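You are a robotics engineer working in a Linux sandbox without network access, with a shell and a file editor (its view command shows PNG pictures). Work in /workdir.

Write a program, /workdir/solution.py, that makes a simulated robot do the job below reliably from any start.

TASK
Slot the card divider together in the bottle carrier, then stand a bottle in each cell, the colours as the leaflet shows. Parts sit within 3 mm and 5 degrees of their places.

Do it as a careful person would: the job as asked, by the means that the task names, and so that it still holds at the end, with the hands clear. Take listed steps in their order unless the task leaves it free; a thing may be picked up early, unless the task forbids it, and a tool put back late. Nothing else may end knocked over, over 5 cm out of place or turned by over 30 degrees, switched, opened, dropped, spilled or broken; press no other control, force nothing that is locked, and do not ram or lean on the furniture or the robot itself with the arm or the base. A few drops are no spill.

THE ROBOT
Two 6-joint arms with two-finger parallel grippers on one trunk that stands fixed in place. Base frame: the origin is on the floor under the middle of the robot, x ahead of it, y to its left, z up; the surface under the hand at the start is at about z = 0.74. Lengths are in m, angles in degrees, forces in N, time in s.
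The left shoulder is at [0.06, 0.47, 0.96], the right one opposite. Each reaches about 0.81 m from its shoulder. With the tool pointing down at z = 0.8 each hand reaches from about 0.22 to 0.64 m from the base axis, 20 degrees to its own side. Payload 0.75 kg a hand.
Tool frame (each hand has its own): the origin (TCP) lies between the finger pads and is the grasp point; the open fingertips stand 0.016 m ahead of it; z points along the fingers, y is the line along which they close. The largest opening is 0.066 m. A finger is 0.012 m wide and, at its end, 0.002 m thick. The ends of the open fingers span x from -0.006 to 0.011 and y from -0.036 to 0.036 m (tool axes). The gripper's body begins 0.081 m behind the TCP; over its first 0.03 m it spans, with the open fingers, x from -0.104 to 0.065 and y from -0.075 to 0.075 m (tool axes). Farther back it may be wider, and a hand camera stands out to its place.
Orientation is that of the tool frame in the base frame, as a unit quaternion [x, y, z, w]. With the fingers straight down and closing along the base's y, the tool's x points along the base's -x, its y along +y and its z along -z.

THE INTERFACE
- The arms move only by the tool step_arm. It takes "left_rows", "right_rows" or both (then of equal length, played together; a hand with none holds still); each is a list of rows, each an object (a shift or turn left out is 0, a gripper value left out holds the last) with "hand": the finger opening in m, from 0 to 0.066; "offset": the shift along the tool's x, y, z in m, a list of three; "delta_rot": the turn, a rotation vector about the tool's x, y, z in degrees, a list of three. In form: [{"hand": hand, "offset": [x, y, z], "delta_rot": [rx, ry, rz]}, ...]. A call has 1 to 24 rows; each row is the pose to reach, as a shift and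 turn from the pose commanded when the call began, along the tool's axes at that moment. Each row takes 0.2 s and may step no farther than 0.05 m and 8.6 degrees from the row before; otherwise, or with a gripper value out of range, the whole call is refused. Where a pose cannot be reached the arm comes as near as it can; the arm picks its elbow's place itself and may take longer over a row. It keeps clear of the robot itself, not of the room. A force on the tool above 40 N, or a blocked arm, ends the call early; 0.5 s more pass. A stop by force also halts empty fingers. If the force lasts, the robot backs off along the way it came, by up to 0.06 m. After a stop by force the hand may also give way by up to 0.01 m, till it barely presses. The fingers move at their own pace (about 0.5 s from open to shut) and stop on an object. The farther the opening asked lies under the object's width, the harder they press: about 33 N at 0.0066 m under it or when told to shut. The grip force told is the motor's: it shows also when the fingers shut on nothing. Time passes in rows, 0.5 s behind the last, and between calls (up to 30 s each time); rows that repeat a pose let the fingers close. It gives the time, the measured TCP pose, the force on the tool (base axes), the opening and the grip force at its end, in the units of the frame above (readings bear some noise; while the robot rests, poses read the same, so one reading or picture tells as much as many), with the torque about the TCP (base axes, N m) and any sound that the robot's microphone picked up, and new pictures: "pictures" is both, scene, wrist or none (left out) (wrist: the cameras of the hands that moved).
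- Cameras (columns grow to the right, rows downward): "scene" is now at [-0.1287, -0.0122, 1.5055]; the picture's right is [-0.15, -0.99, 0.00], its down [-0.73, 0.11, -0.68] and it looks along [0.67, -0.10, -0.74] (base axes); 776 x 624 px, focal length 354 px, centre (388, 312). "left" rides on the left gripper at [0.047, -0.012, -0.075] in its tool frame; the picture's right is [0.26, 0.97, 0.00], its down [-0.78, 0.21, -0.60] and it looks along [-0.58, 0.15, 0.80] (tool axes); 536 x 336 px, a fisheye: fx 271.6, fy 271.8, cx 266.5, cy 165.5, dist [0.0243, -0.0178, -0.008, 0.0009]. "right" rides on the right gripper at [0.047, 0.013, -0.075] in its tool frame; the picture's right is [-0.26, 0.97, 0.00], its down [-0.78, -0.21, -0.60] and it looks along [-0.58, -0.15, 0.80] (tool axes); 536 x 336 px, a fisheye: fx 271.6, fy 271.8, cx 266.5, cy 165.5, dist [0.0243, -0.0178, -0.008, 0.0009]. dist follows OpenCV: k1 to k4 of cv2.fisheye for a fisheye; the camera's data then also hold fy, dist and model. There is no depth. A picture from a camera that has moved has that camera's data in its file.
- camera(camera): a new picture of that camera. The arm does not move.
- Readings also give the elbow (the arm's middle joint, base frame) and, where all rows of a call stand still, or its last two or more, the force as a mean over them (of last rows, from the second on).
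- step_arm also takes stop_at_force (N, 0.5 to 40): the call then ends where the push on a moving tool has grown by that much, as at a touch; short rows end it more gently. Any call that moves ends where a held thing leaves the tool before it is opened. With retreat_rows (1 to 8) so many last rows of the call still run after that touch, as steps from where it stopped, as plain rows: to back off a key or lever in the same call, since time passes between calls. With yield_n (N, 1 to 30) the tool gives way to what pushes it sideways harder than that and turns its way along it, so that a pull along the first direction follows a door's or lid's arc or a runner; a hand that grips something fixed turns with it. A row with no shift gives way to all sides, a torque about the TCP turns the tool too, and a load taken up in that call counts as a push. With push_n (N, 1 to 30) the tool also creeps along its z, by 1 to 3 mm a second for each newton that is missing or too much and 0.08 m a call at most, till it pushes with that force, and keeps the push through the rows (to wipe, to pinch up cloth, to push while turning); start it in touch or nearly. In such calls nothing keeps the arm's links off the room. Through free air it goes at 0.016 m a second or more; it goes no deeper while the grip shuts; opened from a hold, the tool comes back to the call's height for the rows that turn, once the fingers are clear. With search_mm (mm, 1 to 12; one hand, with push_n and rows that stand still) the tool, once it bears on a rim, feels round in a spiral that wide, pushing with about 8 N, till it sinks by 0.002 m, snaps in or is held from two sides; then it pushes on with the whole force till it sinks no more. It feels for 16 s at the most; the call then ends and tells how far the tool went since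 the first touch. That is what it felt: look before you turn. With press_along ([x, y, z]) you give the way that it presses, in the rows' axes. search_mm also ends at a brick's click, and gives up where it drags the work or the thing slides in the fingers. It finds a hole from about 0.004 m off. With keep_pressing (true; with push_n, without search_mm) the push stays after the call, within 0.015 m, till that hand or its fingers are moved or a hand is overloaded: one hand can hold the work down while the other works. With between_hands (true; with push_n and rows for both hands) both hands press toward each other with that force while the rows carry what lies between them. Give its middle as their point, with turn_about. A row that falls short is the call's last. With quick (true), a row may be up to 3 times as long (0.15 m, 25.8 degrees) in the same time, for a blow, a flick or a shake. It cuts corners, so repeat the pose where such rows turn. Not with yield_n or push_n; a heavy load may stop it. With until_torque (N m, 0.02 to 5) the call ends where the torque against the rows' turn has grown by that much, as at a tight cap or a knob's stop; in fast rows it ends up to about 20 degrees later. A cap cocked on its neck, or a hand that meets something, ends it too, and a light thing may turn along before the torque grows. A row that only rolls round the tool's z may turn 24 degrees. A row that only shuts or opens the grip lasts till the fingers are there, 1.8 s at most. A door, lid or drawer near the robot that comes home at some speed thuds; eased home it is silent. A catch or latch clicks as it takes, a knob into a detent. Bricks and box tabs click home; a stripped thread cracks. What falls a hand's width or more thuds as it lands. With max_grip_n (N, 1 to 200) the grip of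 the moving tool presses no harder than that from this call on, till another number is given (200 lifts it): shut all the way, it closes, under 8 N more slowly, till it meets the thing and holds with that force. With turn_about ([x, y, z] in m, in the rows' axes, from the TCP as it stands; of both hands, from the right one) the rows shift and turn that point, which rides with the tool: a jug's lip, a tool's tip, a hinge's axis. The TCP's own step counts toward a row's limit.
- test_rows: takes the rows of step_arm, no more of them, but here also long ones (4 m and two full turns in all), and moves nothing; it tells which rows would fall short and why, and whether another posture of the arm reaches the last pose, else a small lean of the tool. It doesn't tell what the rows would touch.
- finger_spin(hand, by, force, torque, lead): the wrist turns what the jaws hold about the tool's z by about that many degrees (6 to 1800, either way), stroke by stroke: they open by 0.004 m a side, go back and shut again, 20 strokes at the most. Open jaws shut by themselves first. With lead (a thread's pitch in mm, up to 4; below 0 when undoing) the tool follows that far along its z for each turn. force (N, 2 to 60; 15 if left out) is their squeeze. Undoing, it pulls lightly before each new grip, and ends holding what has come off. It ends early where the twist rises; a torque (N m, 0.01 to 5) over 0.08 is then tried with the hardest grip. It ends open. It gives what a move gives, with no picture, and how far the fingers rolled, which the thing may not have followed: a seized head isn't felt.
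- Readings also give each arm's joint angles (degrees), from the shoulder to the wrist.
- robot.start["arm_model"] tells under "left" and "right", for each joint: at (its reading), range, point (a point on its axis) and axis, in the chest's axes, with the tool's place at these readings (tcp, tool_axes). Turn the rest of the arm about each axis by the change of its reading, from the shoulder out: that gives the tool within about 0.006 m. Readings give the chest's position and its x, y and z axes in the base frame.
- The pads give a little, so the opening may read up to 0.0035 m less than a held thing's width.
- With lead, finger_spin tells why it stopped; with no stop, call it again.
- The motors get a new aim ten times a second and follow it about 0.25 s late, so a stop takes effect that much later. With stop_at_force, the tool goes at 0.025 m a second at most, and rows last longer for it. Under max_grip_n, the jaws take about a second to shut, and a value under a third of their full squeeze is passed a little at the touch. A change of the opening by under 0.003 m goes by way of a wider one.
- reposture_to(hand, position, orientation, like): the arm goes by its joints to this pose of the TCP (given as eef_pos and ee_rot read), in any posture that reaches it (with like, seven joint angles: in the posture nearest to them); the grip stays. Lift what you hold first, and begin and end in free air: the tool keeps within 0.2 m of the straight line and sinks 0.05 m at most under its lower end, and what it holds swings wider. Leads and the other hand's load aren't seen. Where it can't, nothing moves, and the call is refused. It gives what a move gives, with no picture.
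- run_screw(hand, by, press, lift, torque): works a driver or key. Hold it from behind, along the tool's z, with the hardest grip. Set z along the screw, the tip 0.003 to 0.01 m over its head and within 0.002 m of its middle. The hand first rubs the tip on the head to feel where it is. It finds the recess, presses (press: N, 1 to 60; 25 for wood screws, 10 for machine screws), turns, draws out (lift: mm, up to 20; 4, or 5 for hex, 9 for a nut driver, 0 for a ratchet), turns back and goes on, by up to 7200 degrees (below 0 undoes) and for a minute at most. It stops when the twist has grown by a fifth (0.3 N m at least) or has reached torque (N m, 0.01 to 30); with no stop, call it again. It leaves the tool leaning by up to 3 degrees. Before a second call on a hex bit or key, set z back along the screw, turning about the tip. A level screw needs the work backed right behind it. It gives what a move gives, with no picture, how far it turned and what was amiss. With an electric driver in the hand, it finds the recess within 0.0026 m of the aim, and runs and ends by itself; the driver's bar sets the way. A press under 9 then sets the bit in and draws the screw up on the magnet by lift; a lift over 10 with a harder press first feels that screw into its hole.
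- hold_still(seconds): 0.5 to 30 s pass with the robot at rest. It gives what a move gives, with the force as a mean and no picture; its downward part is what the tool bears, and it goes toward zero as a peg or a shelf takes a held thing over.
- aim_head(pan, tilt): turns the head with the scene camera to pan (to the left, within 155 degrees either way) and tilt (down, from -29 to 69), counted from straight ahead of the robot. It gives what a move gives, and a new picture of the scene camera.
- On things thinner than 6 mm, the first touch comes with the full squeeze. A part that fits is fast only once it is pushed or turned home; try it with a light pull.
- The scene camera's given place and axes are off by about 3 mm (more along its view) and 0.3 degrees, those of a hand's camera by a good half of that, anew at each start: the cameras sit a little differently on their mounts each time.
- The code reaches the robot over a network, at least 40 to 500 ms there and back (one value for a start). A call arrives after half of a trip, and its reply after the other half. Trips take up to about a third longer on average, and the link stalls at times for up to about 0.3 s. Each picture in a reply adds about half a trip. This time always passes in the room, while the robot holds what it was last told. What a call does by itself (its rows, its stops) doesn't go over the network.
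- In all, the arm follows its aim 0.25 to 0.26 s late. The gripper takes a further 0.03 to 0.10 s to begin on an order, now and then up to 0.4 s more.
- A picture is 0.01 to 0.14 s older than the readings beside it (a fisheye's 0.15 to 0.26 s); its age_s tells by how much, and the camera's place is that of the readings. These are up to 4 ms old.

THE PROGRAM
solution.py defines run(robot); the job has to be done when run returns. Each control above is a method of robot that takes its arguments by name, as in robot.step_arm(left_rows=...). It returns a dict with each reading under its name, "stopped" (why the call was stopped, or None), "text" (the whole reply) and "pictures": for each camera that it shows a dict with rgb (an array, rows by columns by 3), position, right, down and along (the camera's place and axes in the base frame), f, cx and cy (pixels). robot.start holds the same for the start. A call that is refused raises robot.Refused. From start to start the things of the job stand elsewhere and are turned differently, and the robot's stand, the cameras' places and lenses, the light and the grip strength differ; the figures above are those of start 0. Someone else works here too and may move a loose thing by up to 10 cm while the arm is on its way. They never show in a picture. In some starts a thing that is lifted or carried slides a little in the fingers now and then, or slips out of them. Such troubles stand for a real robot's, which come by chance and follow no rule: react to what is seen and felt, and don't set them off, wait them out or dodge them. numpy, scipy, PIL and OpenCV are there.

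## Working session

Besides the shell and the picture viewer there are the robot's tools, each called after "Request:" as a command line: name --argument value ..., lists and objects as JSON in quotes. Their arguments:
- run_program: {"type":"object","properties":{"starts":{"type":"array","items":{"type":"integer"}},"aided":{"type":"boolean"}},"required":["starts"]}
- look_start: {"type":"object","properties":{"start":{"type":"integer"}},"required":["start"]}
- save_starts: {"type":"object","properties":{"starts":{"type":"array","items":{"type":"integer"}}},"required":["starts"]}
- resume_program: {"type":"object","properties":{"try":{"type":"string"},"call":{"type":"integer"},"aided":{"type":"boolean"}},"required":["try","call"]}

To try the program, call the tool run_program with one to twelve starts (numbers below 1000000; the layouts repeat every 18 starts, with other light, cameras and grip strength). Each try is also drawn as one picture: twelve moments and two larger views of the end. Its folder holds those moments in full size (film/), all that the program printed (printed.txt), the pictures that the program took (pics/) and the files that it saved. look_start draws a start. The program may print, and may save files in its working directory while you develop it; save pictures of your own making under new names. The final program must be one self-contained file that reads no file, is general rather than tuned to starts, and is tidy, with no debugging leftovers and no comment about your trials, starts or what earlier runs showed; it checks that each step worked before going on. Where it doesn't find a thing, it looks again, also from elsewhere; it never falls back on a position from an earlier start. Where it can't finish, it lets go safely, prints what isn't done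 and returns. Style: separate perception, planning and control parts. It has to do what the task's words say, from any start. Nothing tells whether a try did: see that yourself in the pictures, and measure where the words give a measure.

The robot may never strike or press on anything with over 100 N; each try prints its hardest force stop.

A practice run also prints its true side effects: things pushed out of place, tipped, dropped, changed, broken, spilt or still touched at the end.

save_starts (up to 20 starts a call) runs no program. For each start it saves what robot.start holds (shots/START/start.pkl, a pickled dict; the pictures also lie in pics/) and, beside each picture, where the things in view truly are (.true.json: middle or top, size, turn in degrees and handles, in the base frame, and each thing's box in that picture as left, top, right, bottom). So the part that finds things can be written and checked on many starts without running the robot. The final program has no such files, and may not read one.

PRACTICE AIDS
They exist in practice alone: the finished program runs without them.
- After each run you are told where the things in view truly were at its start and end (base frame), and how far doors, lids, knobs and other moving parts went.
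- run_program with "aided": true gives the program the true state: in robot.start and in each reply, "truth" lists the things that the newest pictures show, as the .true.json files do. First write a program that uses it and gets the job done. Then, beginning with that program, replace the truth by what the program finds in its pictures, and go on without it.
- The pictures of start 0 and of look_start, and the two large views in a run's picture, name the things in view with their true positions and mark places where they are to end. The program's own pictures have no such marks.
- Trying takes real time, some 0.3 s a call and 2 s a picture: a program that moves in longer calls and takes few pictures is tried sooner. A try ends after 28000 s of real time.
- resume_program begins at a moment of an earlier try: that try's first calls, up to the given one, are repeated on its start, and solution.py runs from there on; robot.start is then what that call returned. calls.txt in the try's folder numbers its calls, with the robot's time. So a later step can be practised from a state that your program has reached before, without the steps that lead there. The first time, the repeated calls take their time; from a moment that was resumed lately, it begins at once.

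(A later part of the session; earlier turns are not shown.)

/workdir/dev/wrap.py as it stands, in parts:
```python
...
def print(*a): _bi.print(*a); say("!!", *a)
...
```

```bash
cd /workdir && cat src/g_skills.py
```

```text
# ======================================================================================================================
# Control: both arms and the cameras
# ======================================================================================================================

class Rig:
    """Moves the arms among the things and past each other, and looks with the cameras."""

    def __init__(self, robot, table):
        self.robot, self.table = robot, table
        self.arms = [Arm(robot, side) for side in SIDES]
        self.surveyed = False

    def arm_at(self, station):
        return next(arm for arm in self.arms if arm.chain is station.chain)

    def other(self, arm):
        return next(other for other in self.arms if other is not arm)

    def room(self, arm):
        """Till all parts are found, a bottle may stand anywhere."""
        level = TABLE if self.surveyed else TABLE + BOTTLE_HEIGHT
        return Room(self.table.things(arm.load), self.other(arm).balls(), level)

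    def route(self, arm, goal):
        balls = arm.tool_balls() if arm.load else np.r_[arm.tool_balls(), hand_balls(WIDE_OPEN)]
        upright = bool(arm.load) and arm.load.kind == "bottle"
        path = plan_route(arm.chain, arm.q, goal, balls, self.room(arm), upright)
        return plan_route(arm.chain, arm.q, goal, balls, self.room(arm)) if path is None and upright else path

    def travel(self, arm, goal, right_of_way=True):
        """Bring the arm to a posture, an empty hand wide open; with right of way the other arm is parked if need be."""
        path = self.route(arm, goal)
        if path is None and right_of_way:
            self.park(self.other(arm))
            path = self.route(arm, goal)
        if path is None:
            raise Trouble(f"the {arm.side} arm has no free way")
        arm.follow(path, None if arm.load else WIDE_OPEN)

    def park(self, arm, right_of_way=False):
        goal = parked(arm.chain, arm.q)
        if travel(arm.q, goal) > 5 * DEG:
            self.travel(arm, goal, right_of_way)

    def approach(self, station):
        """Clear the station of the other arm and go to its top."""
        arm = self.arm_at(station)
        other = self.other(arm)
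        if not other.load and Room([], other.balls(), level=0).clearance(*station.swept(WIDE_OPEN)).min() < 0.025:
            self.park(other, right_of_way=True)
        self.travel(arm, station.joints[-1], not other.load)
        return arm

    def scene_view(self):
        picture = self.robot.camera(camera="scene")["pictures"]["scene"]
        centres, radii = joined([arm.balls() for arm in self.arms])
        return View(picture["rgb"], Lens(picture), frame_of(picture), self.table.things(), (centres, radii + 0.01))

    def hand_views(self, arms):
        reply = self.robot.hold_still(seconds=0.5)
        for arm in self.arms:
            arm.chain.slack = np.eye(4)
            arm.note(reply)
        return [View(self.robot.camera(camera=arm.side)["pictures"][arm.side]["rgb"], arm.calibration.lens,
                     arm.calibration.camera_pose(arm.q, arm.chain.errors), self.table.things(),
                     self.other(arm).balls(), arm.opening) for arm in arms]

    def look(self, arms, things, plays=(), sought=()):
        """Take a picture with each arm's camera and bring the things, the loads and the arms into line with them."""
        views, holders = self.hand_views(arms), [arm for arm in arms if arm.load]
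        expected = [view.pose for view in views]
        own = [arm.calibration.play(arm.q, [view, arm.load] if arm.load else [view]) for arm, view in zip(arms, views)]
        things, plays = [*(arm.load for arm in holders), *things], [*own, *plays, *(a.load_play() for a in holders)]
        others, carrier = self.table.things(), self.table.carrier
        if not locate(views, things, plays, others, sought):
            raise NotSeen("not seen where expected: " + " or ".join(thing.name for thing in sought))
        for arm, view, T, play in zip(arms, views, expected, own):
            if carrier in things and support([view], carrier, others) > 0.7:
                arm.calibration.learn(arm.q, T, view.pose, play)
            arm.calibration.pin(arm.q, view.pose)
        for thing in sought:
            if thing.kind in STRIPS and not thing.fallen:
                find_slide(views, thing, self.table.things(thing))
        for arm in holders:
            by_the_cap = arm.load.kind == "bottle" and not arm.load.fallen
            if by_the_cap and len(views) > 1 and arm.load.pose[2, 3] > TABLE + STRIP_HEIGHT:
                find_swing(views, arm.load, self.table.things(arm.load))
            arm.in_hand = inverse(arm.pose) @ arm.load.pose
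        return views


# ======================================================================================================================
# Control: skills
# ======================================================================================================================

RIM = SIZE["carrier"][2] - FLOOR
END_PLAY = 0.5 * MM
HOVER = 1.5 * MM
HELD_UP = 3.6 * MM
# How high over its place a load is first looked at.
FIRST_LOOK = {"long": 0.073, "short": 0.104, "bottle": 0.125}
# How much higher than its far end a strip's near end goes in. Tilted more, a short strip would wedge on the long one.
TAIL = {"long": 10 * MM, "short": 4 * MM}


def shut_on(arm, thing, station):
    arm.grip(0.0)
    if not arm.feels(thing):
        arm.grip(station.opening)
        raise Trouble(f"the {arm.side} hand missed the {thing.name}")


def close_on(arm, thing, way, station):
    """From just above, shut the fingers on a thing; `way` turns its frame to that in which the grasp is given.
    Gives the tool's pose before they shut."""
    grasp = station.grasp
    arm.settle(thing.pose @ way @ grasp, np.zeros(3), 1.8 * MM)
    unloaded = arm.pose
    shut_on(arm, thing, station)
    # The pads centre the thing and square it, so only its place in their plane is left over.
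    offset = twist_between(inverse(grasp), inverse(arm.pose) @ thing.pose @ way, np.zeros(3))
    arm.load, arm.in_hand = thing, twisted(inverse(grasp), offset * [1, 0, 1, 0, 1, 0], np.zeros(3))
    return unloaded


def pinch_tab(arm, strip, way, station):
    """A lying strip is too wide for the hand: run one fingertip into a slot and pinch the tab beside it."""
    frame = strip.pose @ way
    down, inward = (OVER_CARD + 3 * MM) * Y, np.sign(STRIP_HEIGHT / 2 - station.grasp[2, 3]) * 0.018 * Z
    arm.settle(frame @ station.grasp, FINGERTIP, 0.8 * MM)
    arm.glide(*(frame @ shifted(station.grasp, shift) for shift in (down, down + inward)), step=3 * MM)
    shut_on(arm, strip, station)
    arm.load, arm.in_hand = strip, inverse(arm.pose) @ frame


def check_load(arm):
    if not arm.feels(arm.load):
        raise Trouble(f"the {arm.load.name} has left the {arm.side} hand")


def draw_out(arm, unloaded):
    """Pull a strip out of its stand. It would bind there if it pushed the fingers aside, so they hold against that."""
    aim, counter = unloaded, unloaded @ inverse(arm.pose)
    for _ in range(3):
        aim = counter @ aim
        aim[2, 3] = unloaded[2, 3]
        arm.glide(aim, shifted(aim, RISES[1] * Z), step=5 * MM)
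        if arm.pose[2, 3] > unloaded[2, 3] + SIZE["stand"][2] + 2 * MM:
            return
    raise Trouble(f"the {arm.load.name} binds in its stand")


def reach_for(rig, thing, station):
    """Come down to just over a thing, looking at it on the way. Gives the arm, and the `way` that close_on takes."""
    way, expected = inverse(thing.pose) @ station.pose, thing.pose
    arm = rig.approach(station)
    # A hand that leans for a fallen part may look past it from up here.
    rig.look([arm], [thing], [loose_play(thing, 5 * MM, 2 * DEG)], [] if thing.fallen else [thing])
    if not thing.fallen and flat_distance(thing.pose, expected) > 0.018:
        raise NotSeen(f"the {thing.name} is not where it was")
    arm.move_over(thing.pose @ way @ station.grasp, RISES[-1], 0.035, station.opening)
    rig.look([arm], [thing], [loose_play(thing, 3 * MM, DEG)], [thing])
    return arm, way


def drag(rig, strip, leg):
    """Press the fingertips on a lying strip, draw it over the table, and see that it has come along."""
    arm, way = reach_for(rig, strip, leg.start)
    start, end = (T @ shifted(leg.start.grasp, 2 * OVER_CARD * Y) for T in (strip.pose @ way, leg.end.pose))
    arm.glide(start, end, step=4 * MM)
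    strip.pose = shifted(leg.end.pose, (arm.pose[:3, 3] - end[:3, 3]) * [1, 1, 0])
    arm.rise(RISES[-1])
    arm.grip(WIDE_OPEN)
    rig.look([arm], [strip], [loose_play(strip, 8 * MM, 6 * DEG)], [strip])


def take(rig, thing, station):
    arm, way = reach_for(rig, thing, station)
    unloaded = (pinch_tab if thing.fallen and thing.kind in STRIPS else close_on)(arm, thing, way, station)
    try:
        if thing.kind in STRIPS and not thing.fallen:
            draw_out(arm, unloaded)
        arm.rise(station.pose[2, 3] + RISES[-1] - thing.pose[2, 3])
    except Trouble:
        if thing.pose[2, 3] < station.pose[2, 3] + RISES[1]:
            arm.let_go(station.opening)
        raise
    check_load(arm)


def hand_over(rig, giving, taking):
    giver = rig.approach(giving)
    giver.move_over(giving.pose @ giving.grasp, RISES[2], 0.0)
    taker, part, way = rig.approach(taking), giver.load, inverse(giving.pose) @ taking.pose
    check_load(giver)
    rig.look([taker, giver], [], [], [part])
    taker.move_over(part.pose @ way @ taking.grasp, RISES[2], RISES[1], taking.opening)
    close_on(taker, part, way, taking)
    back, up = (0.1, 0.0) if part.fallen else (0.04, 0.03)
    part.fallen = False
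    giver.let_go(giving.opening)
    giver.glide(shifted(giver.pose @ pose(-back * Z), up * Z))
    check_load(taker)


def set_down(rig, station):
    arm = rig.approach(station)
    thing = arm.load
    arm.move_over(station.pose @ station.grasp, RISES[-1], RISES[1])
    check_load(arm)
    rig.look([arm], [], [], [thing])
    arm.glide(shifted(station.pose, 6 * MM * Z) @ inverse(arm.in_hand))
    arm.glide(shifted(station.pose, -2 * MM * Z) @ inverse(arm.in_hand), step=3 * MM)
    arm.let_go(station.opening)
    thing.pose = station.pose
    arm.rise(RISES[3])
    rig.look([arm], [thing], [sliding(thing, 3 * MM)], [thing])


def post_watcher(rig, arm, station):
    """Bring the free hand's camera to where it sees the load over its place; the arms that can look at it."""
    watcher, table = rig.other(arm), rig.table
    hovering = replace(arm.load, pose=shifted(station.pose, max(FIRST_LOOK[arm.load.kind] - 0.025, 0.08) * Z))
    goal = plan_watch(watcher.calibration, watcher.q, hovering, table.carrier, table.things(arm.load),
                      station.swept(arm.opening))
    if goal is None or rig.route(watcher, goal) is None:
        return [arm]
    rig.travel(watcher, goal, right_of_way=False)
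    return [arm, watcher]


class Insertion:
    """Brings a hand's load home in the carrier. Targets are poses of the load in the carrier's frame."""

    def __init__(self, rig, station, place):
        self.rig, self.table, self.station, self.place = rig, rig.table, station, place
        self.opening = station.opening
        self.home = inverse(rig.table.carrier.pose) @ station.pose
        self.arm = rig.approach(station)
        self.part = self.arm.load
        self.eyes = post_watcher(rig, self.arm, station)

    def tool_at(self, target):
        return self.table.in_carrier(target) @ inverse(self.arm.in_hand)

    def measure(self):
        check_load(self.arm)
        self.rig.look(self.eyes, self.table.landmarks, [self.table.carrier_play()], [self.table.carrier, self.part])

    def miss(self, target):
        """How far the ends of the load's foot are from where the target has them, along the carrier's axes."""
        foot = np.outer([-0.5, 0.5], X * SIZE[self.part.kind][0])
        return carry(inverse(self.table.carrier.pose) @ self.part.pose, foot) - carry(target, foot)

    def check_room(self):
        """Where the load has slid in the fingers, the hand will not stand as was planned."""
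        chain = self.arm.chain
        q = chain.solve(self.tool_at(self.above(HOVER)))
        gap = Room(self.table.things(self.part)).clearance(*arm_balls(chain, q, hand_balls(self.opening)))
        if np.isnan(gap) or gap < 0:
            raise Trouble(f"the {self.arm.side} hand has no room at the {self.place.name}")

    def align(self, target):
        """In free air: look, and bring the load to the target, till a look finds it nearly there."""
        for _ in range(4):
            self.measure()
            if np.abs(self.miss(target) * [1, 1, 0.2]).max() < 4 * MM:
                self.check_room()
                return
            self.arm.glide(self.tool_at(target))
        raise Trouble(f"the {self.part.name} does not come to rest over the {self.place.name}")

    def lower(self, start, *targets):
        """Go through the targets; where the load does not get there, go back to the start, look, and try again."""
        allowance = np.zeros(3)
        for _ in range(4):
            self.arm.glide(*(self.tool_at(shifted(T, allowance)) for T in (start, *targets)), step=5 * MM)
            miss = self.miss(targets[-1])
            if max(np.abs(miss[:, :2]).max(), miss[:, 2].max()) < HELD_UP:
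                return
            allowance[:2] -= LEARNING * miss[:, :2].mean(0).clip(-3 * MM, 3 * MM)
            self.arm.glide(self.tool_at(start), step=5 * MM)
            self.measure()
        raise Trouble(f"the {self.part.name} is blocked on its way into the {self.place.name}")

    def descend(self, start, *stages):
        """Lower by stages, each of which ends shortly past an edge that the load may meet."""
        for stage in stages:
            self.lower(start, *stage)
            start = stage[-1]

    def above(self, height, aside=(0, 0)):
        return shifted(self.home, [*aside, height])

    def nosing(self, depth, gap, tail=0.0):
        """The strip with its far corner so deep under the rim and so far from the wall, its near one higher by tail."""
        length = SIZE[self.part.kind][0]
        corner = [length / 2 + END_PLAY - gap - max(depth, 0) * tail / length, 0, RIM - depth]
        return self.home @ pose(corner, rot(Y, np.arcsin(tail / length))) @ pose(-length / 2 * X)

    def slot_strip(self):
        """The far corner goes into its groove and up to the wall; then the near end has room to swing in."""
        tail = TAIL[self.part.kind]
        poised = self.nosing(-5 * MM, 2.3 * MM, tail)
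        if self.part.kind == "short":
            over_slot = self.above(STRIP_HEIGHT + 6 * MM)
            self.align(over_slot)
            self.descend(over_slot, [self.above(STRIP_HEIGHT - 9 * MM)], [poised])
            self.measure()
        else:
            self.align(poised)
        back = -END_PLAY * self.home[:2, 0]
        self.descend(poised, [self.nosing(3 * MM, 2.3 * MM, tail), self.nosing(6 * MM, -1.3 * MM, tail)],
                     [self.nosing(7 * MM, -1.5 * MM)],
                     [self.nosing(14 * MM, -1.5 * MM), self.above(0.025, back)], [self.above(HOVER, back)])

    def stand_bottle(self):
        """The foot passes the divider's top a little outward, and then the lower rim along the divider."""
        x, y = self.place.offset[:2, 3]
        outward = np.array([np.sign(x) * (abs(x) > PITCH), np.sign(y)]) * MM
        poised = self.above(STRIP_HEIGHT + 0.01, 3 * outward)
        self.align(poised)
        self.descend(poised, [self.above(STRIP_HEIGHT - 7 * MM, 3 * outward)],
                     [self.above(RIM + 8 * MM, -2.2 * outward), self.above(RIM - 7 * MM, -2.2 * outward)],
                     [self.above(HOVER + RUN_UP + 3 * MM)])

    def check_depth(self):
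        self.measure()
        miss = self.miss(self.home)
        if np.abs(miss[:, :2]).max() > 7 * MM or miss[:, 2].max() > (0.022 if self.part.kind == "bottle" else 7 * MM):
            raise Trouble(f"the {self.part.name} has not gone home in the {self.place.name}")

    def release(self):
        """Let go of the load, a bottle centred just over the floor, and see how it sits."""
        arm, part, table = self.arm, self.part, self.table
        if part.kind == "bottle":
            arm.settle(self.tool_at(self.above(HOVER)), carry(arm.in_hand, 0.02 * Z), 1.1 * MM, tries=6)
        arm.let_go(self.opening)
        part.pose = table.in_carrier(self.home)
        arm.rise(RISES[3])
        arm.grip(WIDE_OPEN)
        seat = (sliding(part, 2 * MM) if part.kind == "bottle"
                else play_in(part.pose, [part], np.array([1, 1, 2]) * MM, np.array([1, 1, 0.5]) * DEG))
        riding = sliding(table.carrier, 2 * MM, 0.7 * DEG, [*table.seated, part])
        self.rig.look(self.eyes, [part, *table.landmarks], [riding, seat], [table.carrier, part])

    def grip_again(self):
        self.arm.move_over(self.part.pose @ self.station.grasp, RISES[3], RISES[1], self.opening)
        close_on(self.arm, self.part, np.eye(4), self.station)
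        if self.part.kind in STRIPS:
            self.lower(self.above(2 * HOVER), self.home)

    def carry_out(self):
        arm, part, table = self.arm, self.part, self.table
        arm.move_over(self.tool_at(self.home), RISES[-1], FIRST_LOOK[part.kind])
        if part.kind == "bottle":
            self.stand_bottle()
        else:
            self.slot_strip()
        self.check_depth()
        self.release()
        for tolerance in np.array([1.8, 1.8, 2.0, 2.2, 2.5]) * MM:
            if not table.sits_right(part, self.place, tolerance):
                self.grip_again()
                self.release()
        if not table.sits_right(part, self.place):
            raise Trouble(f"the {part.name} does not sit right in the {self.place.name}")
        table.loose.remove(part)
        self.place.part = part
```

```bash
cd /workdir && python3 - <<'E'
import pickle
_,L=pickle.load(open('runs/034_start419/log.pkl','rb'))
n=0
for i,(name,args,r) in enumerate(L):
    if 'out of reach' in r['text']:
        print(i,name)
        print('\n'.join(l for l in r['text'].split('\n') if not l.startswith(('left','chest','head'))))
        for row in args['right_rows']: print(row)
        n+=1
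        if n>0: break
E
grep -n "def arm_balls" -A16 src/b_shapes.py; grep -n "def hand_balls" -A16 src/b_shapes.py
```

```text
64 step_arm
t: 1143.0
right_eef_pos: [0.217, -0.4118, 0.8377]
right_ee_rot: [0.57, 0.798, -0.095, -0.17]
right_wrist_force: [-0.3, 0.0, 1.0]
right_torque: [-0.05, 0.02, -0.05]
right_gripper_width: 0.054
right_grasp_force: 0.1
right_joint angles: [12.0, -0.7, 0.0, 143.3, 8.2, 59.1, 77.6]
right_elbow: [0.1155, -0.458, 1.2627]
right hand out of reach, approached as far as the arm can: row 7 (row 7: the arm would meet the robot's body; short by 0.018 m and 0.0 degrees)
right joints allow a turn about the tool's z of: [90.0, -250.0]
{'offset': [-0.00075, -0.000257, 0.001043], 'delta_rot': [-0.6988, 0.1136, 0.3949], 'hand': 0.054}
{'offset': [-0.002752, 0.003752, 0.013265], 'delta_rot': [-0.0143, 0.204, -0.1151], 'hand': 0.054}
{'offset': [-0.005362, 0.009366, 0.028975], 'delta_rot': [0.0043, 0.2198, -0.2155], 'hand': 0.054}
{'offset': [-0.008532, 0.016228, 0.048244], 'delta_rot': [0.0277, 0.2475, -0.3152], 'hand': 0.054}
{'offset': [-0.011866, 0.0235, 0.06874], 'delta_rot': [0.053, 0.287, -0.4193], 'hand': 0.054}
{'offset': [-0.014963, 0.030306, 0.087984], 'delta_rot': [0.0768, 0.3329, -0.5134], 'hand': 0.054}
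{'offset': [-0.017464, 0.035838, 0.103653], 'delta_rot': [0.096, 0.3758, -0.5861], 'hand': 0.054}
{'offset': [-0.019087, 0.039443, 0.113871], 'delta_rot': [0.1084, 0.4059, -0.631], 'hand': 0.054}
{'offset': [-0.019649, 0.040694, 0.117417], 'delta_rot': [0.1126, 0.4167, -0.6461], 'hand': 0.054}
81:def arm_balls(chain, q, tool_balls):
82-    """Centres (for one posture or many) and radii of the tool's balls and of those along the arm's links."""
83-    elbow, wrist, R = chain.links(chain.true_joints(q))
84-    tcp = wrist + R[5][..., 2] * chain.HAND
85-    tool = tcp[..., None, :] + tool_balls[:, :3] @ np.swapaxes(R[5], -1, -2)
86-    share = np.linspace(0, 1, 7)[:-1, None]
87-    links = [a[..., None, :] + share * (b - a)[..., None, :] for a, b in ((wrist, elbow), (elbow, chain.shoulder))]
88-    return np.concatenate([tool, *links], -2) + chain.errors[12:15], np.r_[tool_balls[:, 3], np.full(12, 0.042)]
66:def hand_balls(opening):
67-    return np.r_[mirrored(FINGER_BALLS + [0, opening / 2, 0, 0], 1), HAND_BALLS]
68-
69-
70-def load_balls(kind, in_hand):
71-    """Balls that cover a thing which has the given pose in the tool frame."""
72-    if kind == "bottle":
73-        centres, radius = np.outer([0.018, 0.04, 0.062, 0.084], Z), BOTTLE_RADIUS + 2 * MM
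74-    else:
75-        length, radius = SIZE[kind][0], 0.012
76-        along = np.linspace(0.008 - length / 2, length / 2 - 0.008, round(length / 0.02))
77-        centres = [[x, 0, z] for x in along for z in (0.008, 0.04, 0.074)]
78-    return np.c_[carry(in_hand, centres), np.full(len(centres), radius)]
79-
80-
81-def arm_balls(chain, q, tool_balls):
82-    """Centres (for one posture or many) and radii of the tool's balls and of those along the arm's links."""
```

```bash
cd /workdir && sed -n '/^FROM_ABOVE/,/^def bite/p' src/e_plan.py | sed -n '75,200p'; sed -n 1,68p src/b_shapes.py
```

```text
# ======================================================================================================================
# Planning: which hand takes a thing how, and by way of where
# ======================================================================================================================

RISES = np.array([0, 0.03, 0.06, 0.095, 0.125, 0.162])
TILTS = np.array([12, 20, 28, 35, 42, 48, 54, 59, 63, 67, 72]) * DEG
FINGERTIP = 0.016 * Z
# How far the fingers open round a thing: outside the carrier, in it, and where it lies.
OPENING_OUTSIDE = {"long": 0.022, "short": 0.022, "bottle": 0.036}
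OPENING_INSIDE = {"long": 0.016, "short": 0.016, "bottle": 0.029}
OPENING_FALLEN = {"long": 0.048, "short": 0.054, "bottle": 0.054}
OVER_CARD = 7 * MM


@dataclass(eq=False)
class Station:
    """How an arm stands at a thing: the thing's pose, the tool's in the thing's frame, the joints at each rise."""
    chain: Chain
    pose: np.ndarray
    grasp: np.ndarray
    joints: np.ndarray
    opening: float = 0.0
    cost: float = 0.0

    def swept(self, opening):
        return arm_balls(self.chain, self.joints, hand_balls(opening))


@dataclass
class Leg:
    """One hand's share in moving a thing."""
    start: Station
    end: Station
    cost: float


def raised(chain, T, rise):
    """Tool poses moved up, and toward the shoulder as far as reach demands; and that distance."""
    T = shifted(T, np.multiply.outer(rise, Z))
    wrist = chain.wrist_offset(T)
    allowed = np.sqrt(np.maximum(LONGEST_SPAN ** 2 - wrist[..., 2] ** 2, 0))
    pull = np.maximum(np.linalg.norm(wrist[..., :2], axis=-1) - allowed, 0)
    return shifted(T, -pull[..., None] * unit(wrist * [1, 1, 0])), pull


def grasps_for(kind):
    """Tool poses in the thing's frame, and their costs. For the sake of reach, a cap may be held nearer to the
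    fingertips, and the long strip near its end or just pinched there."""
    def fan(point, tilts, cost, setback=0.0):
        return pose(point, tool_rotation(0.0, tilts)) @ pose(-setback * Z), cost + ((tilts / DEG - 35) / 20) ** 2

    if kind == "bottle":
        fans = [fan([0, 0, 0.128], TILTS, 0), fan([0, 0, 0.128], TILTS[3:], 1.5, 0.008)]
    elif kind == "short":
        fans = [fan([-0.029, 0, 0.072], TILTS, 0)]
    else:
        fans = [fan([-0.025, 0, 0.072], TILTS, 0), fan([-0.075, 0, 0.072], TILTS[3:], 4),
                fan([-0.07, 0, 0.075], TILTS[:5], 4, FINGERTIP[2])]
    return tuple(map(np.concatenate, zip(*fans)))


def grasps_for_fallen(kind):
    """As grasps_for: round a bottle's body; or over the edge of a strip's tab, a fingertip before the slot."""
    leans, rolls = np.mgrid[-48:49:12, 0:181:180].reshape(2, -1) * DEG
    if kind == "bottle":
        holds = [([0, 0, height], 0.0, setback, 150 * setback + 30 * abs(height - 0.055))
                 for height in (0.025, 0.055, 0.075) for setback in (3 * MM, 10 * MM)]
    else:
        edge = STRIP_HEIGHT / 2 + np.sign(SLOTS[kind][0, 2] - STRIP_HEIGHT / 2) * (STRIP_HEIGHT / 2 + 3 * MM)
        beside = MM + OPENING_FALLEN[kind] / 2
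        holds = [([side * (x + beside), -OVER_CARD, edge], np.pi / 2, FINGERTIP[2], 1 - x / PITCH)
                 for x in SLOTS[kind][:, 0] if x >= 0 for side in (-1, 1)]
        leans = leans * 0.8
    return (np.concatenate([pose(point, tool_rotation(azimuth, np.pi / 2 + leans, rolls)) @ pose(-setback * Z)
                            for point, azimuth, setback, _ in holds]),
            np.concatenate([cost + (leans / DEG / 20) ** 2 for *_, cost in holds]))


def presses_on(kind):
    """As grasps_for: the fingertips just over a lying strip, at its middle or, for the sake of reach, near its edge."""
    x, z, azimuths, tilts = np.mgrid[-1:2, -1:2, 0:360:30, 10:71:15].reshape(4, -1)
    aside = np.c_[x, 0 * x, z] * (SIZE[kind] / 2 - 0.016)
    face = pose(aside + [0, -OVER_CARD, STRIP_HEIGHT / 2], rot(X, np.pi / 2))
    return (face @ pose(rotation=tool_rotation(azimuths * DEG, tilts * DEG)) @ pose(-FINGERTIP),
            (tilts / 30) ** 2 + 100 * np.linalg.norm(aside, axis=1))


def bite(kind, grasps):


@dataclass(eq=False)
class Thing:
    """A part counts as fallen from when it is found lying till a hand has it by its top again."""
    kind: str
    pose: np.ndarray
    colour: str = ""
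    fallen: bool = False

    @property
    def name(self):
        return f"{self.colour} {self.kind}{' strip' * (self.kind in STRIPS)}".strip()

    @property
    def top(self):
        return carry(self.pose, Z * SIZE[self.kind][2])

    @property
    def middle(self):
        return (self.pose[:3, 3] + self.top) / 2

    @property
    def lies(self):
        return lean(self.pose) > 35 * DEG

    @property
    def stands_on_table(self):
        return not self.lies and abs(self.pose[2, 3] - TABLE) < MM

    def solids(self):
        """Blocks that make up the thing: (pose of the middle, half sizes, rounding of the upright edges)."""
        x, y, z = SIZE[self.kind] / 2
        if self.kind == "carrier":
            blocks = [([s * (x - WALL / 2), 0, z], [WALL / 2, y, z], 0) for s in (-1, 1)]
            blocks += [([0, s * (y - WALL / 2), z], [x, WALL / 2, z], 0) for s in (-1, 1)]
        elif self.kind == "bottle":
            blocks = [([0, 0, 0.05], [x, y, 0.05], x), ([0, 0, z], [CAP_RADIUS, CAP_RADIUS, z], CAP_RADIUS)]
        else:
            blocks = [([0, 0, z], [x, y, z], 0)]
        return [(self.pose @ pose(middle), np.array(half), rounding) for middle, half, rounding in blocks]


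# The robot's own platform and the feet of its arms.
FURNITURE = [(pose([-0.13, 0, 0.785]), np.array([0.3, 0.7, 0.045]), 0),
             *((pose([0.06, y, 0.83]), np.full(3, 0.06), 0.06) for y in (-0.47, 0.47))]


def solids_among(things):
    return FURNITURE + [solid for thing in things for solid in thing.solids()]


def mirrored(rows, axis):
    """The rows together with their mirror images."""
    rows = np.array(rows, float)
    return np.r_[rows, rows * np.where(np.arange(rows.shape[1]) == axis, -1, 1)]


# Balls (x, y, z, radius) in the tool frame that cover one shut finger and the rest of the hand.
FINGER_BALLS = mirrored([[3, 1, 12, 3.5], [5, 3, 3, 5], [8, 6, -8, 7], [11, 9, -20, 9], [14, 12, -34, 12],
                         [17, 15, -52, 16], [17, 20, -72, 18]], 0) * MM
HAND_BALLS = np.r_[mirrored(mirrored([[14, 20, -93, 22], [14, 57, -93, 22]], 0), 1),
                   [[-85, 0, -113, 30], [-45, 0, -105, 22], [52, 0, -88, 22], [0, 0, -130, 36], [0, 0, -165, 36]]] * MM


def hand_balls(opening):
    return np.r_[mirrored(FINGER_BALLS + [0, opening / 2, 0, 0], 1), HAND_BALLS]
```

```bash
cd /workdir; ls dev dev/x; cat dev/build.sh; cat dev/x/drop.py
```

```text
dev:
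a.png
b.png
bench.py
bench_hook.py
build.sh
c.png
c1.py
c2.py
c3.py
c4.py
c5.py
c6.py
cal0.pkl
cand.pkl
cases.pkl
cl1.py
cl2.py
cl3.py
clear.py
ctl.pkl
ctl.py
dry.py
dry0.txt
dry1.txt
dry10.txt
dry11.txt
dry12.txt
dry13.txt
dry14.txt
dry15.txt
dry16.txt
dry17.txt
dry2.txt
dry3.txt
dry4.txt
dry5.txt
dry6.txt
dry7.txt
dry8.txt
dry9.txt
dryA.out
dryB.out
e1.py
ed.py
endpics.py
ends.png
ends.py
f1.py
f2.py
f3.py
f4.py
f5.py
g1.py
hull.py
k0.py
lib.py
ls7.py
lt.py
m0.png
m1.png
m2.png
m205.png
m419.png
mont.py
nose.py
p1.py
p2.py
p3.py
p4.py
p5.py
p6.py
p7.py
p8.py
poses3.pkl
q419.py
r1.py
r10.py
r11.py
r12.py
r13.py
r14.py
r15.py
r16.py
r2.py
r3.py
r4.py
r5.py
r6.py
r7.py
r8.py
r9.py
replay.py
res.pkl
s1.py
s2.py
s3.py
s4.py
s5.py
s6.py
s7.py
s8.py
s9.py
score.py
sf.py
sl.py
sv.py
t1.py
t10.py
t101.png
t2.py
t3.py
t4.py
t5.py
t6.py
t7.py
t8.py
t9.py
tile.py
v0.py
v1.py
v2.py
v3.py
wrap.py
x

dev/x:
base.py
drop.py
e1.py
e2.py
e3.py
few.py
long.py
moved.py
nose.py
r205.py
r419.py
rescue.py
resumed.py
scatter.py
strips.py
#!/bin/bash
# build.sh [extra dev files]: development build; build.sh final: the plain program
cd /workdir
if [ "$1" = final ]; then cat src/*.py > solution.py; else cat src/*.py dev/wrap.py "$@" > solution.py; fi
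python3 -c "import ast;ast.parse(open('solution.py').read())" && wc -l solution.py
# dev only: lets go of chosen loads on their way, to practise the recovery
class _Drop: rng = None; takes = 0; doomed = lambda thing: False; left = None
def _took(r, b, arm, thing, *a, **k):
    _Drop.left = None
    if not overlaps(thing, [_D.job.table.carrier]) and _Drop.doomed(thing): _Drop.left = int(_Drop.rng.integers(7, 26)) + 7 * (thing.kind in STRIPS)
_wrap(globals(), "close_on", _took)
class _Dropper:
    def __init__(s, r): s.r, s.start, s.Refused = r, r.start, r.Refused
    def __getattr__(s, name): return getattr(s.r, name)
    def step_arm(s, **k):
        key = next(a for a in k if a.endswith("_rows")); rows = k[key]; arm = _D.job.rig.arms[key[0] == "r"]
        if not arm.load or _Drop.left is None: return s.r.step_arm(**k)
        if _Drop.left >= len(rows): _Drop.left -= len(rows); return s.r.step_arm(**k)
        rows = rows[:min(_Drop.left, 19) + 1]; _Drop.left = None
        rows = rows[:-1] + [dict(rows[-1], hand=min(arm.opening + 0.008, .066))] * 3 + [dict(rows[-1], hand=0.0)]
        return dict(s.r.step_arm(**{key: rows}), stopped="dev drop")
_run3 = run
def run(robot, *a):
    _Drop.rng = np.random.default_rng(int(abs(sum(robot.start["left_eef_pos"]) + 7 * sum(robot.start["pictures"]["scene"]["position"])) * 1e5))
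    _run3(_Dropper(robot) if not a else robot, *a)
```

View /workdir/runs/034_start419/pics/705_right.png

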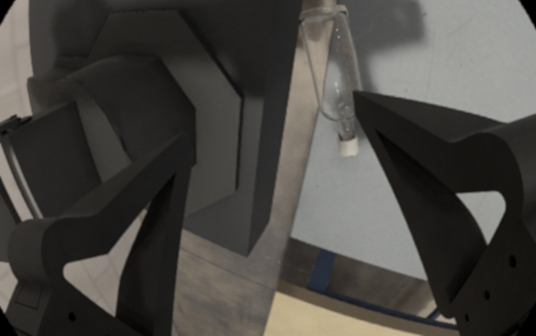

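```bash
cd /workdir && for d in runs/0{17,18,19,20,21,22,23,24,25,26,27,28,29,30,31,32,33}_*; do n=$(grep -c Trouble $d/printed.txt 2>/dev/null); dd=$(grep -c "dev drop" $d/printed.txt); if [ "$n" != 0 ]; then echo "$d troubles=$n devdrops=$dd :: $(grep Trouble $d/printed.txt | sed 's/Trouble: //; s/the //g' | cut -c1-48 | uniq | head -4 | tr '\n' '|') => $(tail -1 $d/printed.txt | cut -c1-40)"; fi; done; grep -n "Room(" src/d_survey.py; grep -n "def has_room" -A10 src/*.py; grep -n "def find_dropped" -B45 -A50 src/d_survey.py
```

```text
runs/017_start101 troubles=2 devdrops=0 :: not seen where expected: blue bottle.| => Done: the divider and all bottles are in
runs/017_start103 troubles=1 devdrops=0 :: left arm stopped: stopped in row 9 (left hand): | => Done: the divider and all bottles are in
runs/017_start106 troubles=1 devdrops=0 :: short strip is blocked on its way into right slo| => Done: the divider and all bottles are in
runs/017_start109 troubles=1 devdrops=0 :: short strip is blocked on its way into right slo| => Done: the divider and all bottles are in
runs/018_start103 troubles=1 devdrops=0 :: left arm stopped: stopped in row 9 (left hand): | => Done: the divider and all bottles are in
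runs/018_start114 troubles=1 devdrops=0 :: right arm stopped: stopped in row 8 (right hand)| => Done: the divider and all bottles are in
runs/022_start202 troubles=1 devdrops=0 :: right arm stopped: stopped in row 10 (right hand| => Done: the divider and all bottles are in
runs/022_start204 troubles=2 devdrops=0 :: left arm stopped: stopped in row 9 (left hand): |right arm stopped: stopped in row 9 (right hand)| => Done: the divider and all bottles are in
runs/022_start205 troubles=8 devdrops=0 :: left arm stopped: stopped in row 22 (left hand):|no way to fill left slot.| => Not done: nothing sits in the left slot,
runs/022_start208 troubles=1 devdrops=0 :: short strip is blocked on its way into middle sl| => Done: the divider and all bottles are in
runs/024_start205 troubles=3 devdrops=0 :: left hand missed short strip.| => Not done: nothing sits in the left slot.
runs/025_start205 troubles=1 devdrops=0 :: left arm stopped: stopped in row 10 (left hand):| => Done: the divider and all bottles are in
runs/026_start300 troubles=5 devdrops=1 :: left arm stopped: dev drop.|not seen where expected: long strip.| => Trouble: not seen where expected: long s
runs/026_start301 troubles=6 devdrops=3 :: left arm stopped: dev drop.|left hand missed short strip.|no part found for left slot.|left hand missed short strip.| => Trouble: the left hand missed the short 
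runs/026_start302 troubles=6 devdrops=2 :: left arm stopped: dev drop.|no way to fill middle slot.| => Trouble: no way to fill the middle slot.
runs/026_start303 troubles=5 devdrops=1 :: left arm stopped: dev drop.|no part found for long grooves.| => Trouble: no part found for the long groo
runs/026_start304 troubles=6 devdrops=2 :: left arm stopped: dev drop.|no part found for left slot.| => Trouble: no part found for the left slot
runs/026_start305 troubles=5 devdrops=1 :: left arm stopped: dev drop.|not seen where expected: long strip.| => Trouble: not seen where expected: long s
runs/026_start306 troubles=6 devdrops=2 :: left arm stopped: dev drop.|no part found for left slot.| => Trouble: no part found for the left slot
runs/026_start307 troubles=2 devdrops=1 :: left arm stopped: dev drop.|not seen where expected: long strip.| => 
runs/027_start300 troubles=6 devdrops=1 :: left arm stopped: dev drop.|no way to fill long grooves.| => Trouble: no way to fill the long grooves
runs/027_start302 troubles=2 devdrops=2 :: left arm stopped: dev drop.| => DIVIDER OK
runs/027_start303 troubles=11 devdrops=2 :: left arm stopped: dev drop.|no part found for left slot.|left arm stopped: stopped in row 12 (left hand):|left hand missed long strip.| => Trouble: the short strip is blocked on i
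runs/027_start304 troubles=2 devdrops=2 :: left arm stopped: dev drop.| => DIVIDER OK
runs/027_start305 troubles=4 devdrops=3 :: left arm stopped: dev drop.|left hand missed long strip.|left arm stopped: dev drop.| => DIVIDER OK
runs/027_start306 troubles=7 devdrops=2 :: left arm stopped: dev drop.|no part found for left slot.|no way to fill middle slot.|no part found for left slot.| => Trouble: no part found for the left slot
runs/027_start307 troubles=8 devdrops=2 :: left arm stopped: dev drop.|no way to fill left slot.| => Trouble: no way to fill the left slot.
runs/028_start310 troubles=1 devdrops=0 :: not seen where expected: clear bottle.| => THREE BOTTLES OK
runs/028_start311 troubles=3 devdrops=0 :: not seen where expected: long strip.|not seen where expected: short strip.|left arm stopped: stopped in row 10 (left hand):| => THREE BOTTLES OK
runs/028_start312 troubles=1 devdrops=0 :: left arm does not reach.| => THREE BOTTLES OK
runs/028_start313 troubles=7 devdrops=0 :: long strip is blocked on its way into long groov|not seen where expected: carrier or long strip.|left arm does not reach.|no way to fill long grooves.| => Trouble: no way to fill the long grooves
runs/028_start314 troubles=7 devdrops=0 :: long strip is blocked on its way into long groov|not seen where expected: carrier or long strip.|long strip is blocked on its way into long groov|not seen where expected: carrier or long strip.| => Trouble: not seen where expected: carrie
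runs/028_start315 troubles=7 devdrops=0 :: long strip is blocked on its way into long groov|not seen where expected: carrier or long strip.|long strip is blocked on its way into long groov|not seen where expected: carrier or long strip.| => Trouble: not seen where expected: carrie
runs/029_start313 troubles=5 devdrops=0 :: not seen where expected: long strip.|short strip is not where it was.|not seen where expected: short strip.|amber bottle is not where it was.| => Not done: nothing sits in the back cell 
runs/029_start314 troubles=7 devdrops=0 :: long strip is not where it was.|not seen where expected: clear bottle.|not seen where expected: short strip.|short strip is not where it was.| => Not done: nothing sits in the back cell 
runs/029_start315 troubles=4 devdrops=0 :: long strip is not where it was.|not seen where expected: short strip.|short strip is not where it was.|not seen where expected: short strip.| => Not done: nothing sits in the back cell 
runs/029_start316 troubles=6 devdrops=0 :: long strip is not where it was.|short strip is not where it was.|short strip is blocked on its way into left slot|amber bottle is not where it was.| => Not done: nothing sits in the back cell 
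runs/029_start317 troubles=7 devdrops=0 :: long strip is not where it was.|blue bottle is not where it was.|short strip is not where it was.|blue bottle is not where it was.| => Not done: nothing sits in the back cell 
runs/030_start106 troubles=2 devdrops=0 :: short strip is blocked on its way into middle sl|left arm stopped: stopped in row 1 (left hand): | => Done: the divider and all bottles are in
runs/030_start109 troubles=7 devdrops=0 :: left arm does not reach.| => Not done: nothing sits in the right slot
runs/030_start316 troubles=2 devdrops=0 :: short strip is blocked on its way into middle sl| => Done: the divider and all bottles are in
runs/030_start320 troubles=7 devdrops=0 :: short strip is blocked on its way into middle sl|no way to fill middle slot.| => Not done: nothing sits in the middle slo
runs/030_start321 troubles=1 devdrops=0 :: not seen where expected: clear bottle.| => Done: the divider and all bottles are in
runs/030_start323 troubles=1 devdrops=0 :: short strip is blocked on its way into middle sl| => Done: the divider and all bottles are in
runs/030_start325 troubles=1 devdrops=0 :: short strip is blocked on its way into right slo| => Done: the divider and all bottles are in
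runs/031_start316 troubles=2 devdrops=0 :: short strip is blocked on its way into middle sl|short strip is blocked on its way into left slot| => Not done: nothing sits in the back cell 
runs/032_start320 troubles=2 devdrops=0 :: right arm stopped: stopped in row 11 (right hand|right arm stopped: stopped in row 9 (right hand)| => Done: the divider and all bottles are in
runs/032_start335 troubles=1 devdrops=0 :: right arm stopped: stopped in row 9 (right hand)| => Done: the divider and all bottles are in
runs/032_start337 troubles=2 devdrops=0 :: left hand has no room at right slot.|no way to fill right slot.| => Done: the divider and all bottles are in
runs/033_start413 troubles=1 devdrops=0 :: left arm stopped: stopped in row 10 (left hand):| => Done: the divider and all bottles are in
runs/033_start418 troubles=1 devdrops=0 :: not seen where expected: clear bottle.| => Done: the divider and all bottles are in
runs/033_start419 troubles=8 devdrops=0 :: left arm stopped: stopped in row 10 (left hand):|right arm stopped: stopped in row 11 (right hand|no part found for front cell 1.| => Not done: nothing sits in the front cell
137:    room = Room([other for other in others if other.kind not in ("mat", "stand")], level=0)
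182:    known = Room([other for other in others if other.kind not in ("carrier", "mat", "stand")], level=0)
src/d_survey.py:134:def has_room(thing, others, doubt=8 * MM, share=1.0):
src/d_survey.py-135-    """Whether the thing, or that share of it, could be where its pose says without reaching into one of the others."""
src/d_survey.py-136-    balls = np.r_[load_balls(thing.kind, thing.pose), [[*thing.top, 0.01]]]
src/d_survey.py-137-    room = Room([other for other in others if other.kind not in ("mat", "stand")], level=0)
src/d_survey.py-138-    return np.mean(room.clearance(balls[:, None, :3], balls[:, 3:] - doubt) > 0) >= share
src/d_survey.py-139-
src/d_survey.py-140-
src/d_survey.py-141-def find_standing(views, scene, wanted, others):
src/d_survey.py-142-    """The parts that stand on the table; of strips no more than `wanted` counts of each kind."""
src/d_survey.py-143-    level = Level(views, TABLE + STRIP_HEIGHT, others)
src/d_survey.py-144-    strips = [strip for kind, turns in (("long", 60), ("short", 36)) if wanted[kind]
175-def card_volume(views, others):
176-    """The points over the table that show as brown from nearly wherever they are seen, and are in no known part."""
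177-    (x0, y0), (x1, y1) = WORK_AREA
178-    points = np.mgrid[x0:x1:VOXEL, y0:y1:VOXEL, TABLE + MM:TABLE + 0.16:VOXEL].reshape(3, -1).T
179-    browns = [view.colours @ TINTS["brown"] > 0.2 * (view.colours.mean(2) + 0.05) for view in views]
180-    brown = np.array([at_pixels(image & view.lens.mask(view.opening), view.project(points))
181-                      for view, image in zip(views, browns)])
182-    known = Room([other for other in others if other.kind not in ("carrier", "mat", "stand")], level=0)
183-    kept = brown.sum(0) >= 2
184-    kept[kept] = known.clearance(points[kept, None], 7 * MM) > 0
185-    points, brown = points[kept], brown[:, kept]
186-    seen = np.array([view.sees(points, others) for view in views])
187-    unsure = np.array([at_pixels(view.washed_out, view.project(points)) for view in views])
188-    return points[(seen & brown).sum(0) >= np.maximum(4 * (seen & ~brown & ~unsure).sum(0), 2)]
189-
190-
191-def dropped_strips(views, kind, others):
192-    """Strips that fit into the volume of card at any slant, each with its slots all ways round."""
193-    points, random = card_volume(views, others), np.random.default_rng(0)
194-    if not len(points):
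195-        return []
196-    volume, face = KDTree(points), np.mgrid[-1:1:7j, 0:1, -1:1:4j].reshape(3, -1).T * (SIZE[kind] / 2 - 3 * MM)
197-
198-    def outside(twists):
199-        turns = Rotation.from_rotvec(twists[..., 3:].reshape(-1, 3)).as_matrix()
200-        spots = twists[..., :3].reshape(-1, 1, 3) + face @ np.swapaxes(turns, 1, 2)
201-        distances = volume.query(spots, distance_upper_bound=3 * VOXEL)[0]
202-        return np.minimum(distances, 3 * VOXEL).mean(1).reshape(twists.shape[:-1])
203-
204-    def best(twists, count, distance):
205-        twists, chosen = twists[np.argsort(outside(twists))], []
206-        while len(twists) and len(chosen) < count:
207-            chosen.append(twists[0])
208-            twists = twists[np.linalg.norm(twists[:, :2] - twists[0, :2], axis=1) > distance]
209-        return np.array(chosen)
210-
211-    twists = best(np.c_[random.choice(points, 40000), Rotation.random(40000, random).as_rotvec()], 100, 0.01)
212-    for size in np.geomspace(1, 0.1, 20):
213-        steps = size * random.normal(size=(len(twists), 30, 6)) * np.repeat([0.012, 12 * DEG], 3)
214-        steps[:, 0] = 0
215-        twists += steps[np.arange(len(twists)), outside(twists[:, None] + steps).argmin(1)]
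216-    ways = pose(rotation=rot(Y, np.arange(0, 360, 180 if kind == "long" else 90) * DEG)) @ pose(-STRIP_HEIGHT / 2 * Z)
217-    return [Thing(kind, twisted(way, twist, np.zeros(3))) for twist in best(twists, 10, 0.04) for way in ways]
218-
219-
220:def find_dropped(views, scene, kind, colour, others):
221-    """The part of this kind and colour that most plainly lies about, or None."""
222-    guesses = (lying_bottles([*views, scene], colour, others) if kind == "bottle"
223-               else dropped_strips([*views, scene], kind, others))
224-    rating = Counter()
225-    for shift, turn, kept in ((8 * MM, 6 * DEG, 6), (4 * MM, 3 * DEG, 1)):
226-        rating.clear()
227-        for thing in guesses:
228-            near = nearest_views(views, thing.middle, others)
229-            fits_in = has_room(thing, others, 2 * shift) if kind == "bottle" else has_room(thing, others, share=0.6)
230-            if near and fits_in:
231-                fit([*near, scene], [thing], [loose_play(thing, shift, turn)], others)
232-                by_all = np.sqrt(support([*near, scene], thing, others, 0) * support([*near, scene], thing, others, 1))
233-                rating[thing] = min(by_all, 1.5 * support(near, thing, others))
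234-        guesses = [thing for thing, _ in rating.most_common(kept)]
235-    found = [thing for thing in guesses if rating[thing] > LEAST_LIKENESS_DROPPED[kind]]
236-    return replace(found[0], fallen=found[0].lies) if found else None
237-
238-
239-def overlaps(thing, others):
240-    """Whether the middle of the thing lies in or right beside the ground plan of another."""
241-    return any((np.abs(carry(inverse(other.pose), thing.middle)[:2]) < SIZE[other.kind][:2] / 2 + 0.01).all()
242-               for other in others if other.kind not in ("mat", "stand"))
243-
244-
245-def find_leaflet(views):
246-    guesses = [Thing("leaflet", on_table(x, y, -np.pi / 2, 0.008) @ pose(rotation=rot(X, -LEAFLET_LEAN)))
247-               for x in (0.62, 0.72, 0.82) for y in (-0.24, -0.08, 0.08, 0.24)]
248-    for shift, turn, kept in ((0.045, 8 * DEG, 3), (0.01, 3 * DEG, 1)):
249-        for leaflet in guesses:
250-            fit(views, [leaflet], [sliding(leaflet, shift, turn)])
251-        guesses = sorted(guesses, key=lambda leaflet: -likeness(views, leaflet, []))[:kept]
252-    return guesses[0] if likeness(views, guesses[0], []) > 0.5 else None
253-
254-
255-def read_leaflet(views, leaflet, others):
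256-    """The colours of the cells, the front row first and each from the left; None unless all are plain to see."""
257-    views, colours = nearest_views(views, carry(leaflet.pose, PLAN_MIDDLE), others), []
258-    if not views or not locate(views, [leaflet], [sliding(leaflet, 5 * MM, DEG)], others, [leaflet]):
259-        return None
260-    for row, column in itertools.product((-0.5, 0.5), (-1.5, -0.5, 0.5, 1.5)):
261-        disc = PLAN_MIDDLE + (X * column + Z * row) * PLAN_PITCH + ring(0.27 * PLAN_PITCH, 0)[:, [0, 2, 1]]
262-        votes = colour_votes(views, carry(leaflet.pose, disc), others)
263-        if votes.max() < max(40, 0.7 * votes.sum()):
264-            return None
265-        colours.append(COLOURS[votes.argmax()])
266-    return colours
267-
268-
269-def looks_bare(view, spot, others):
270-    """Whether the view shows nothing but the table round the spot."""
```

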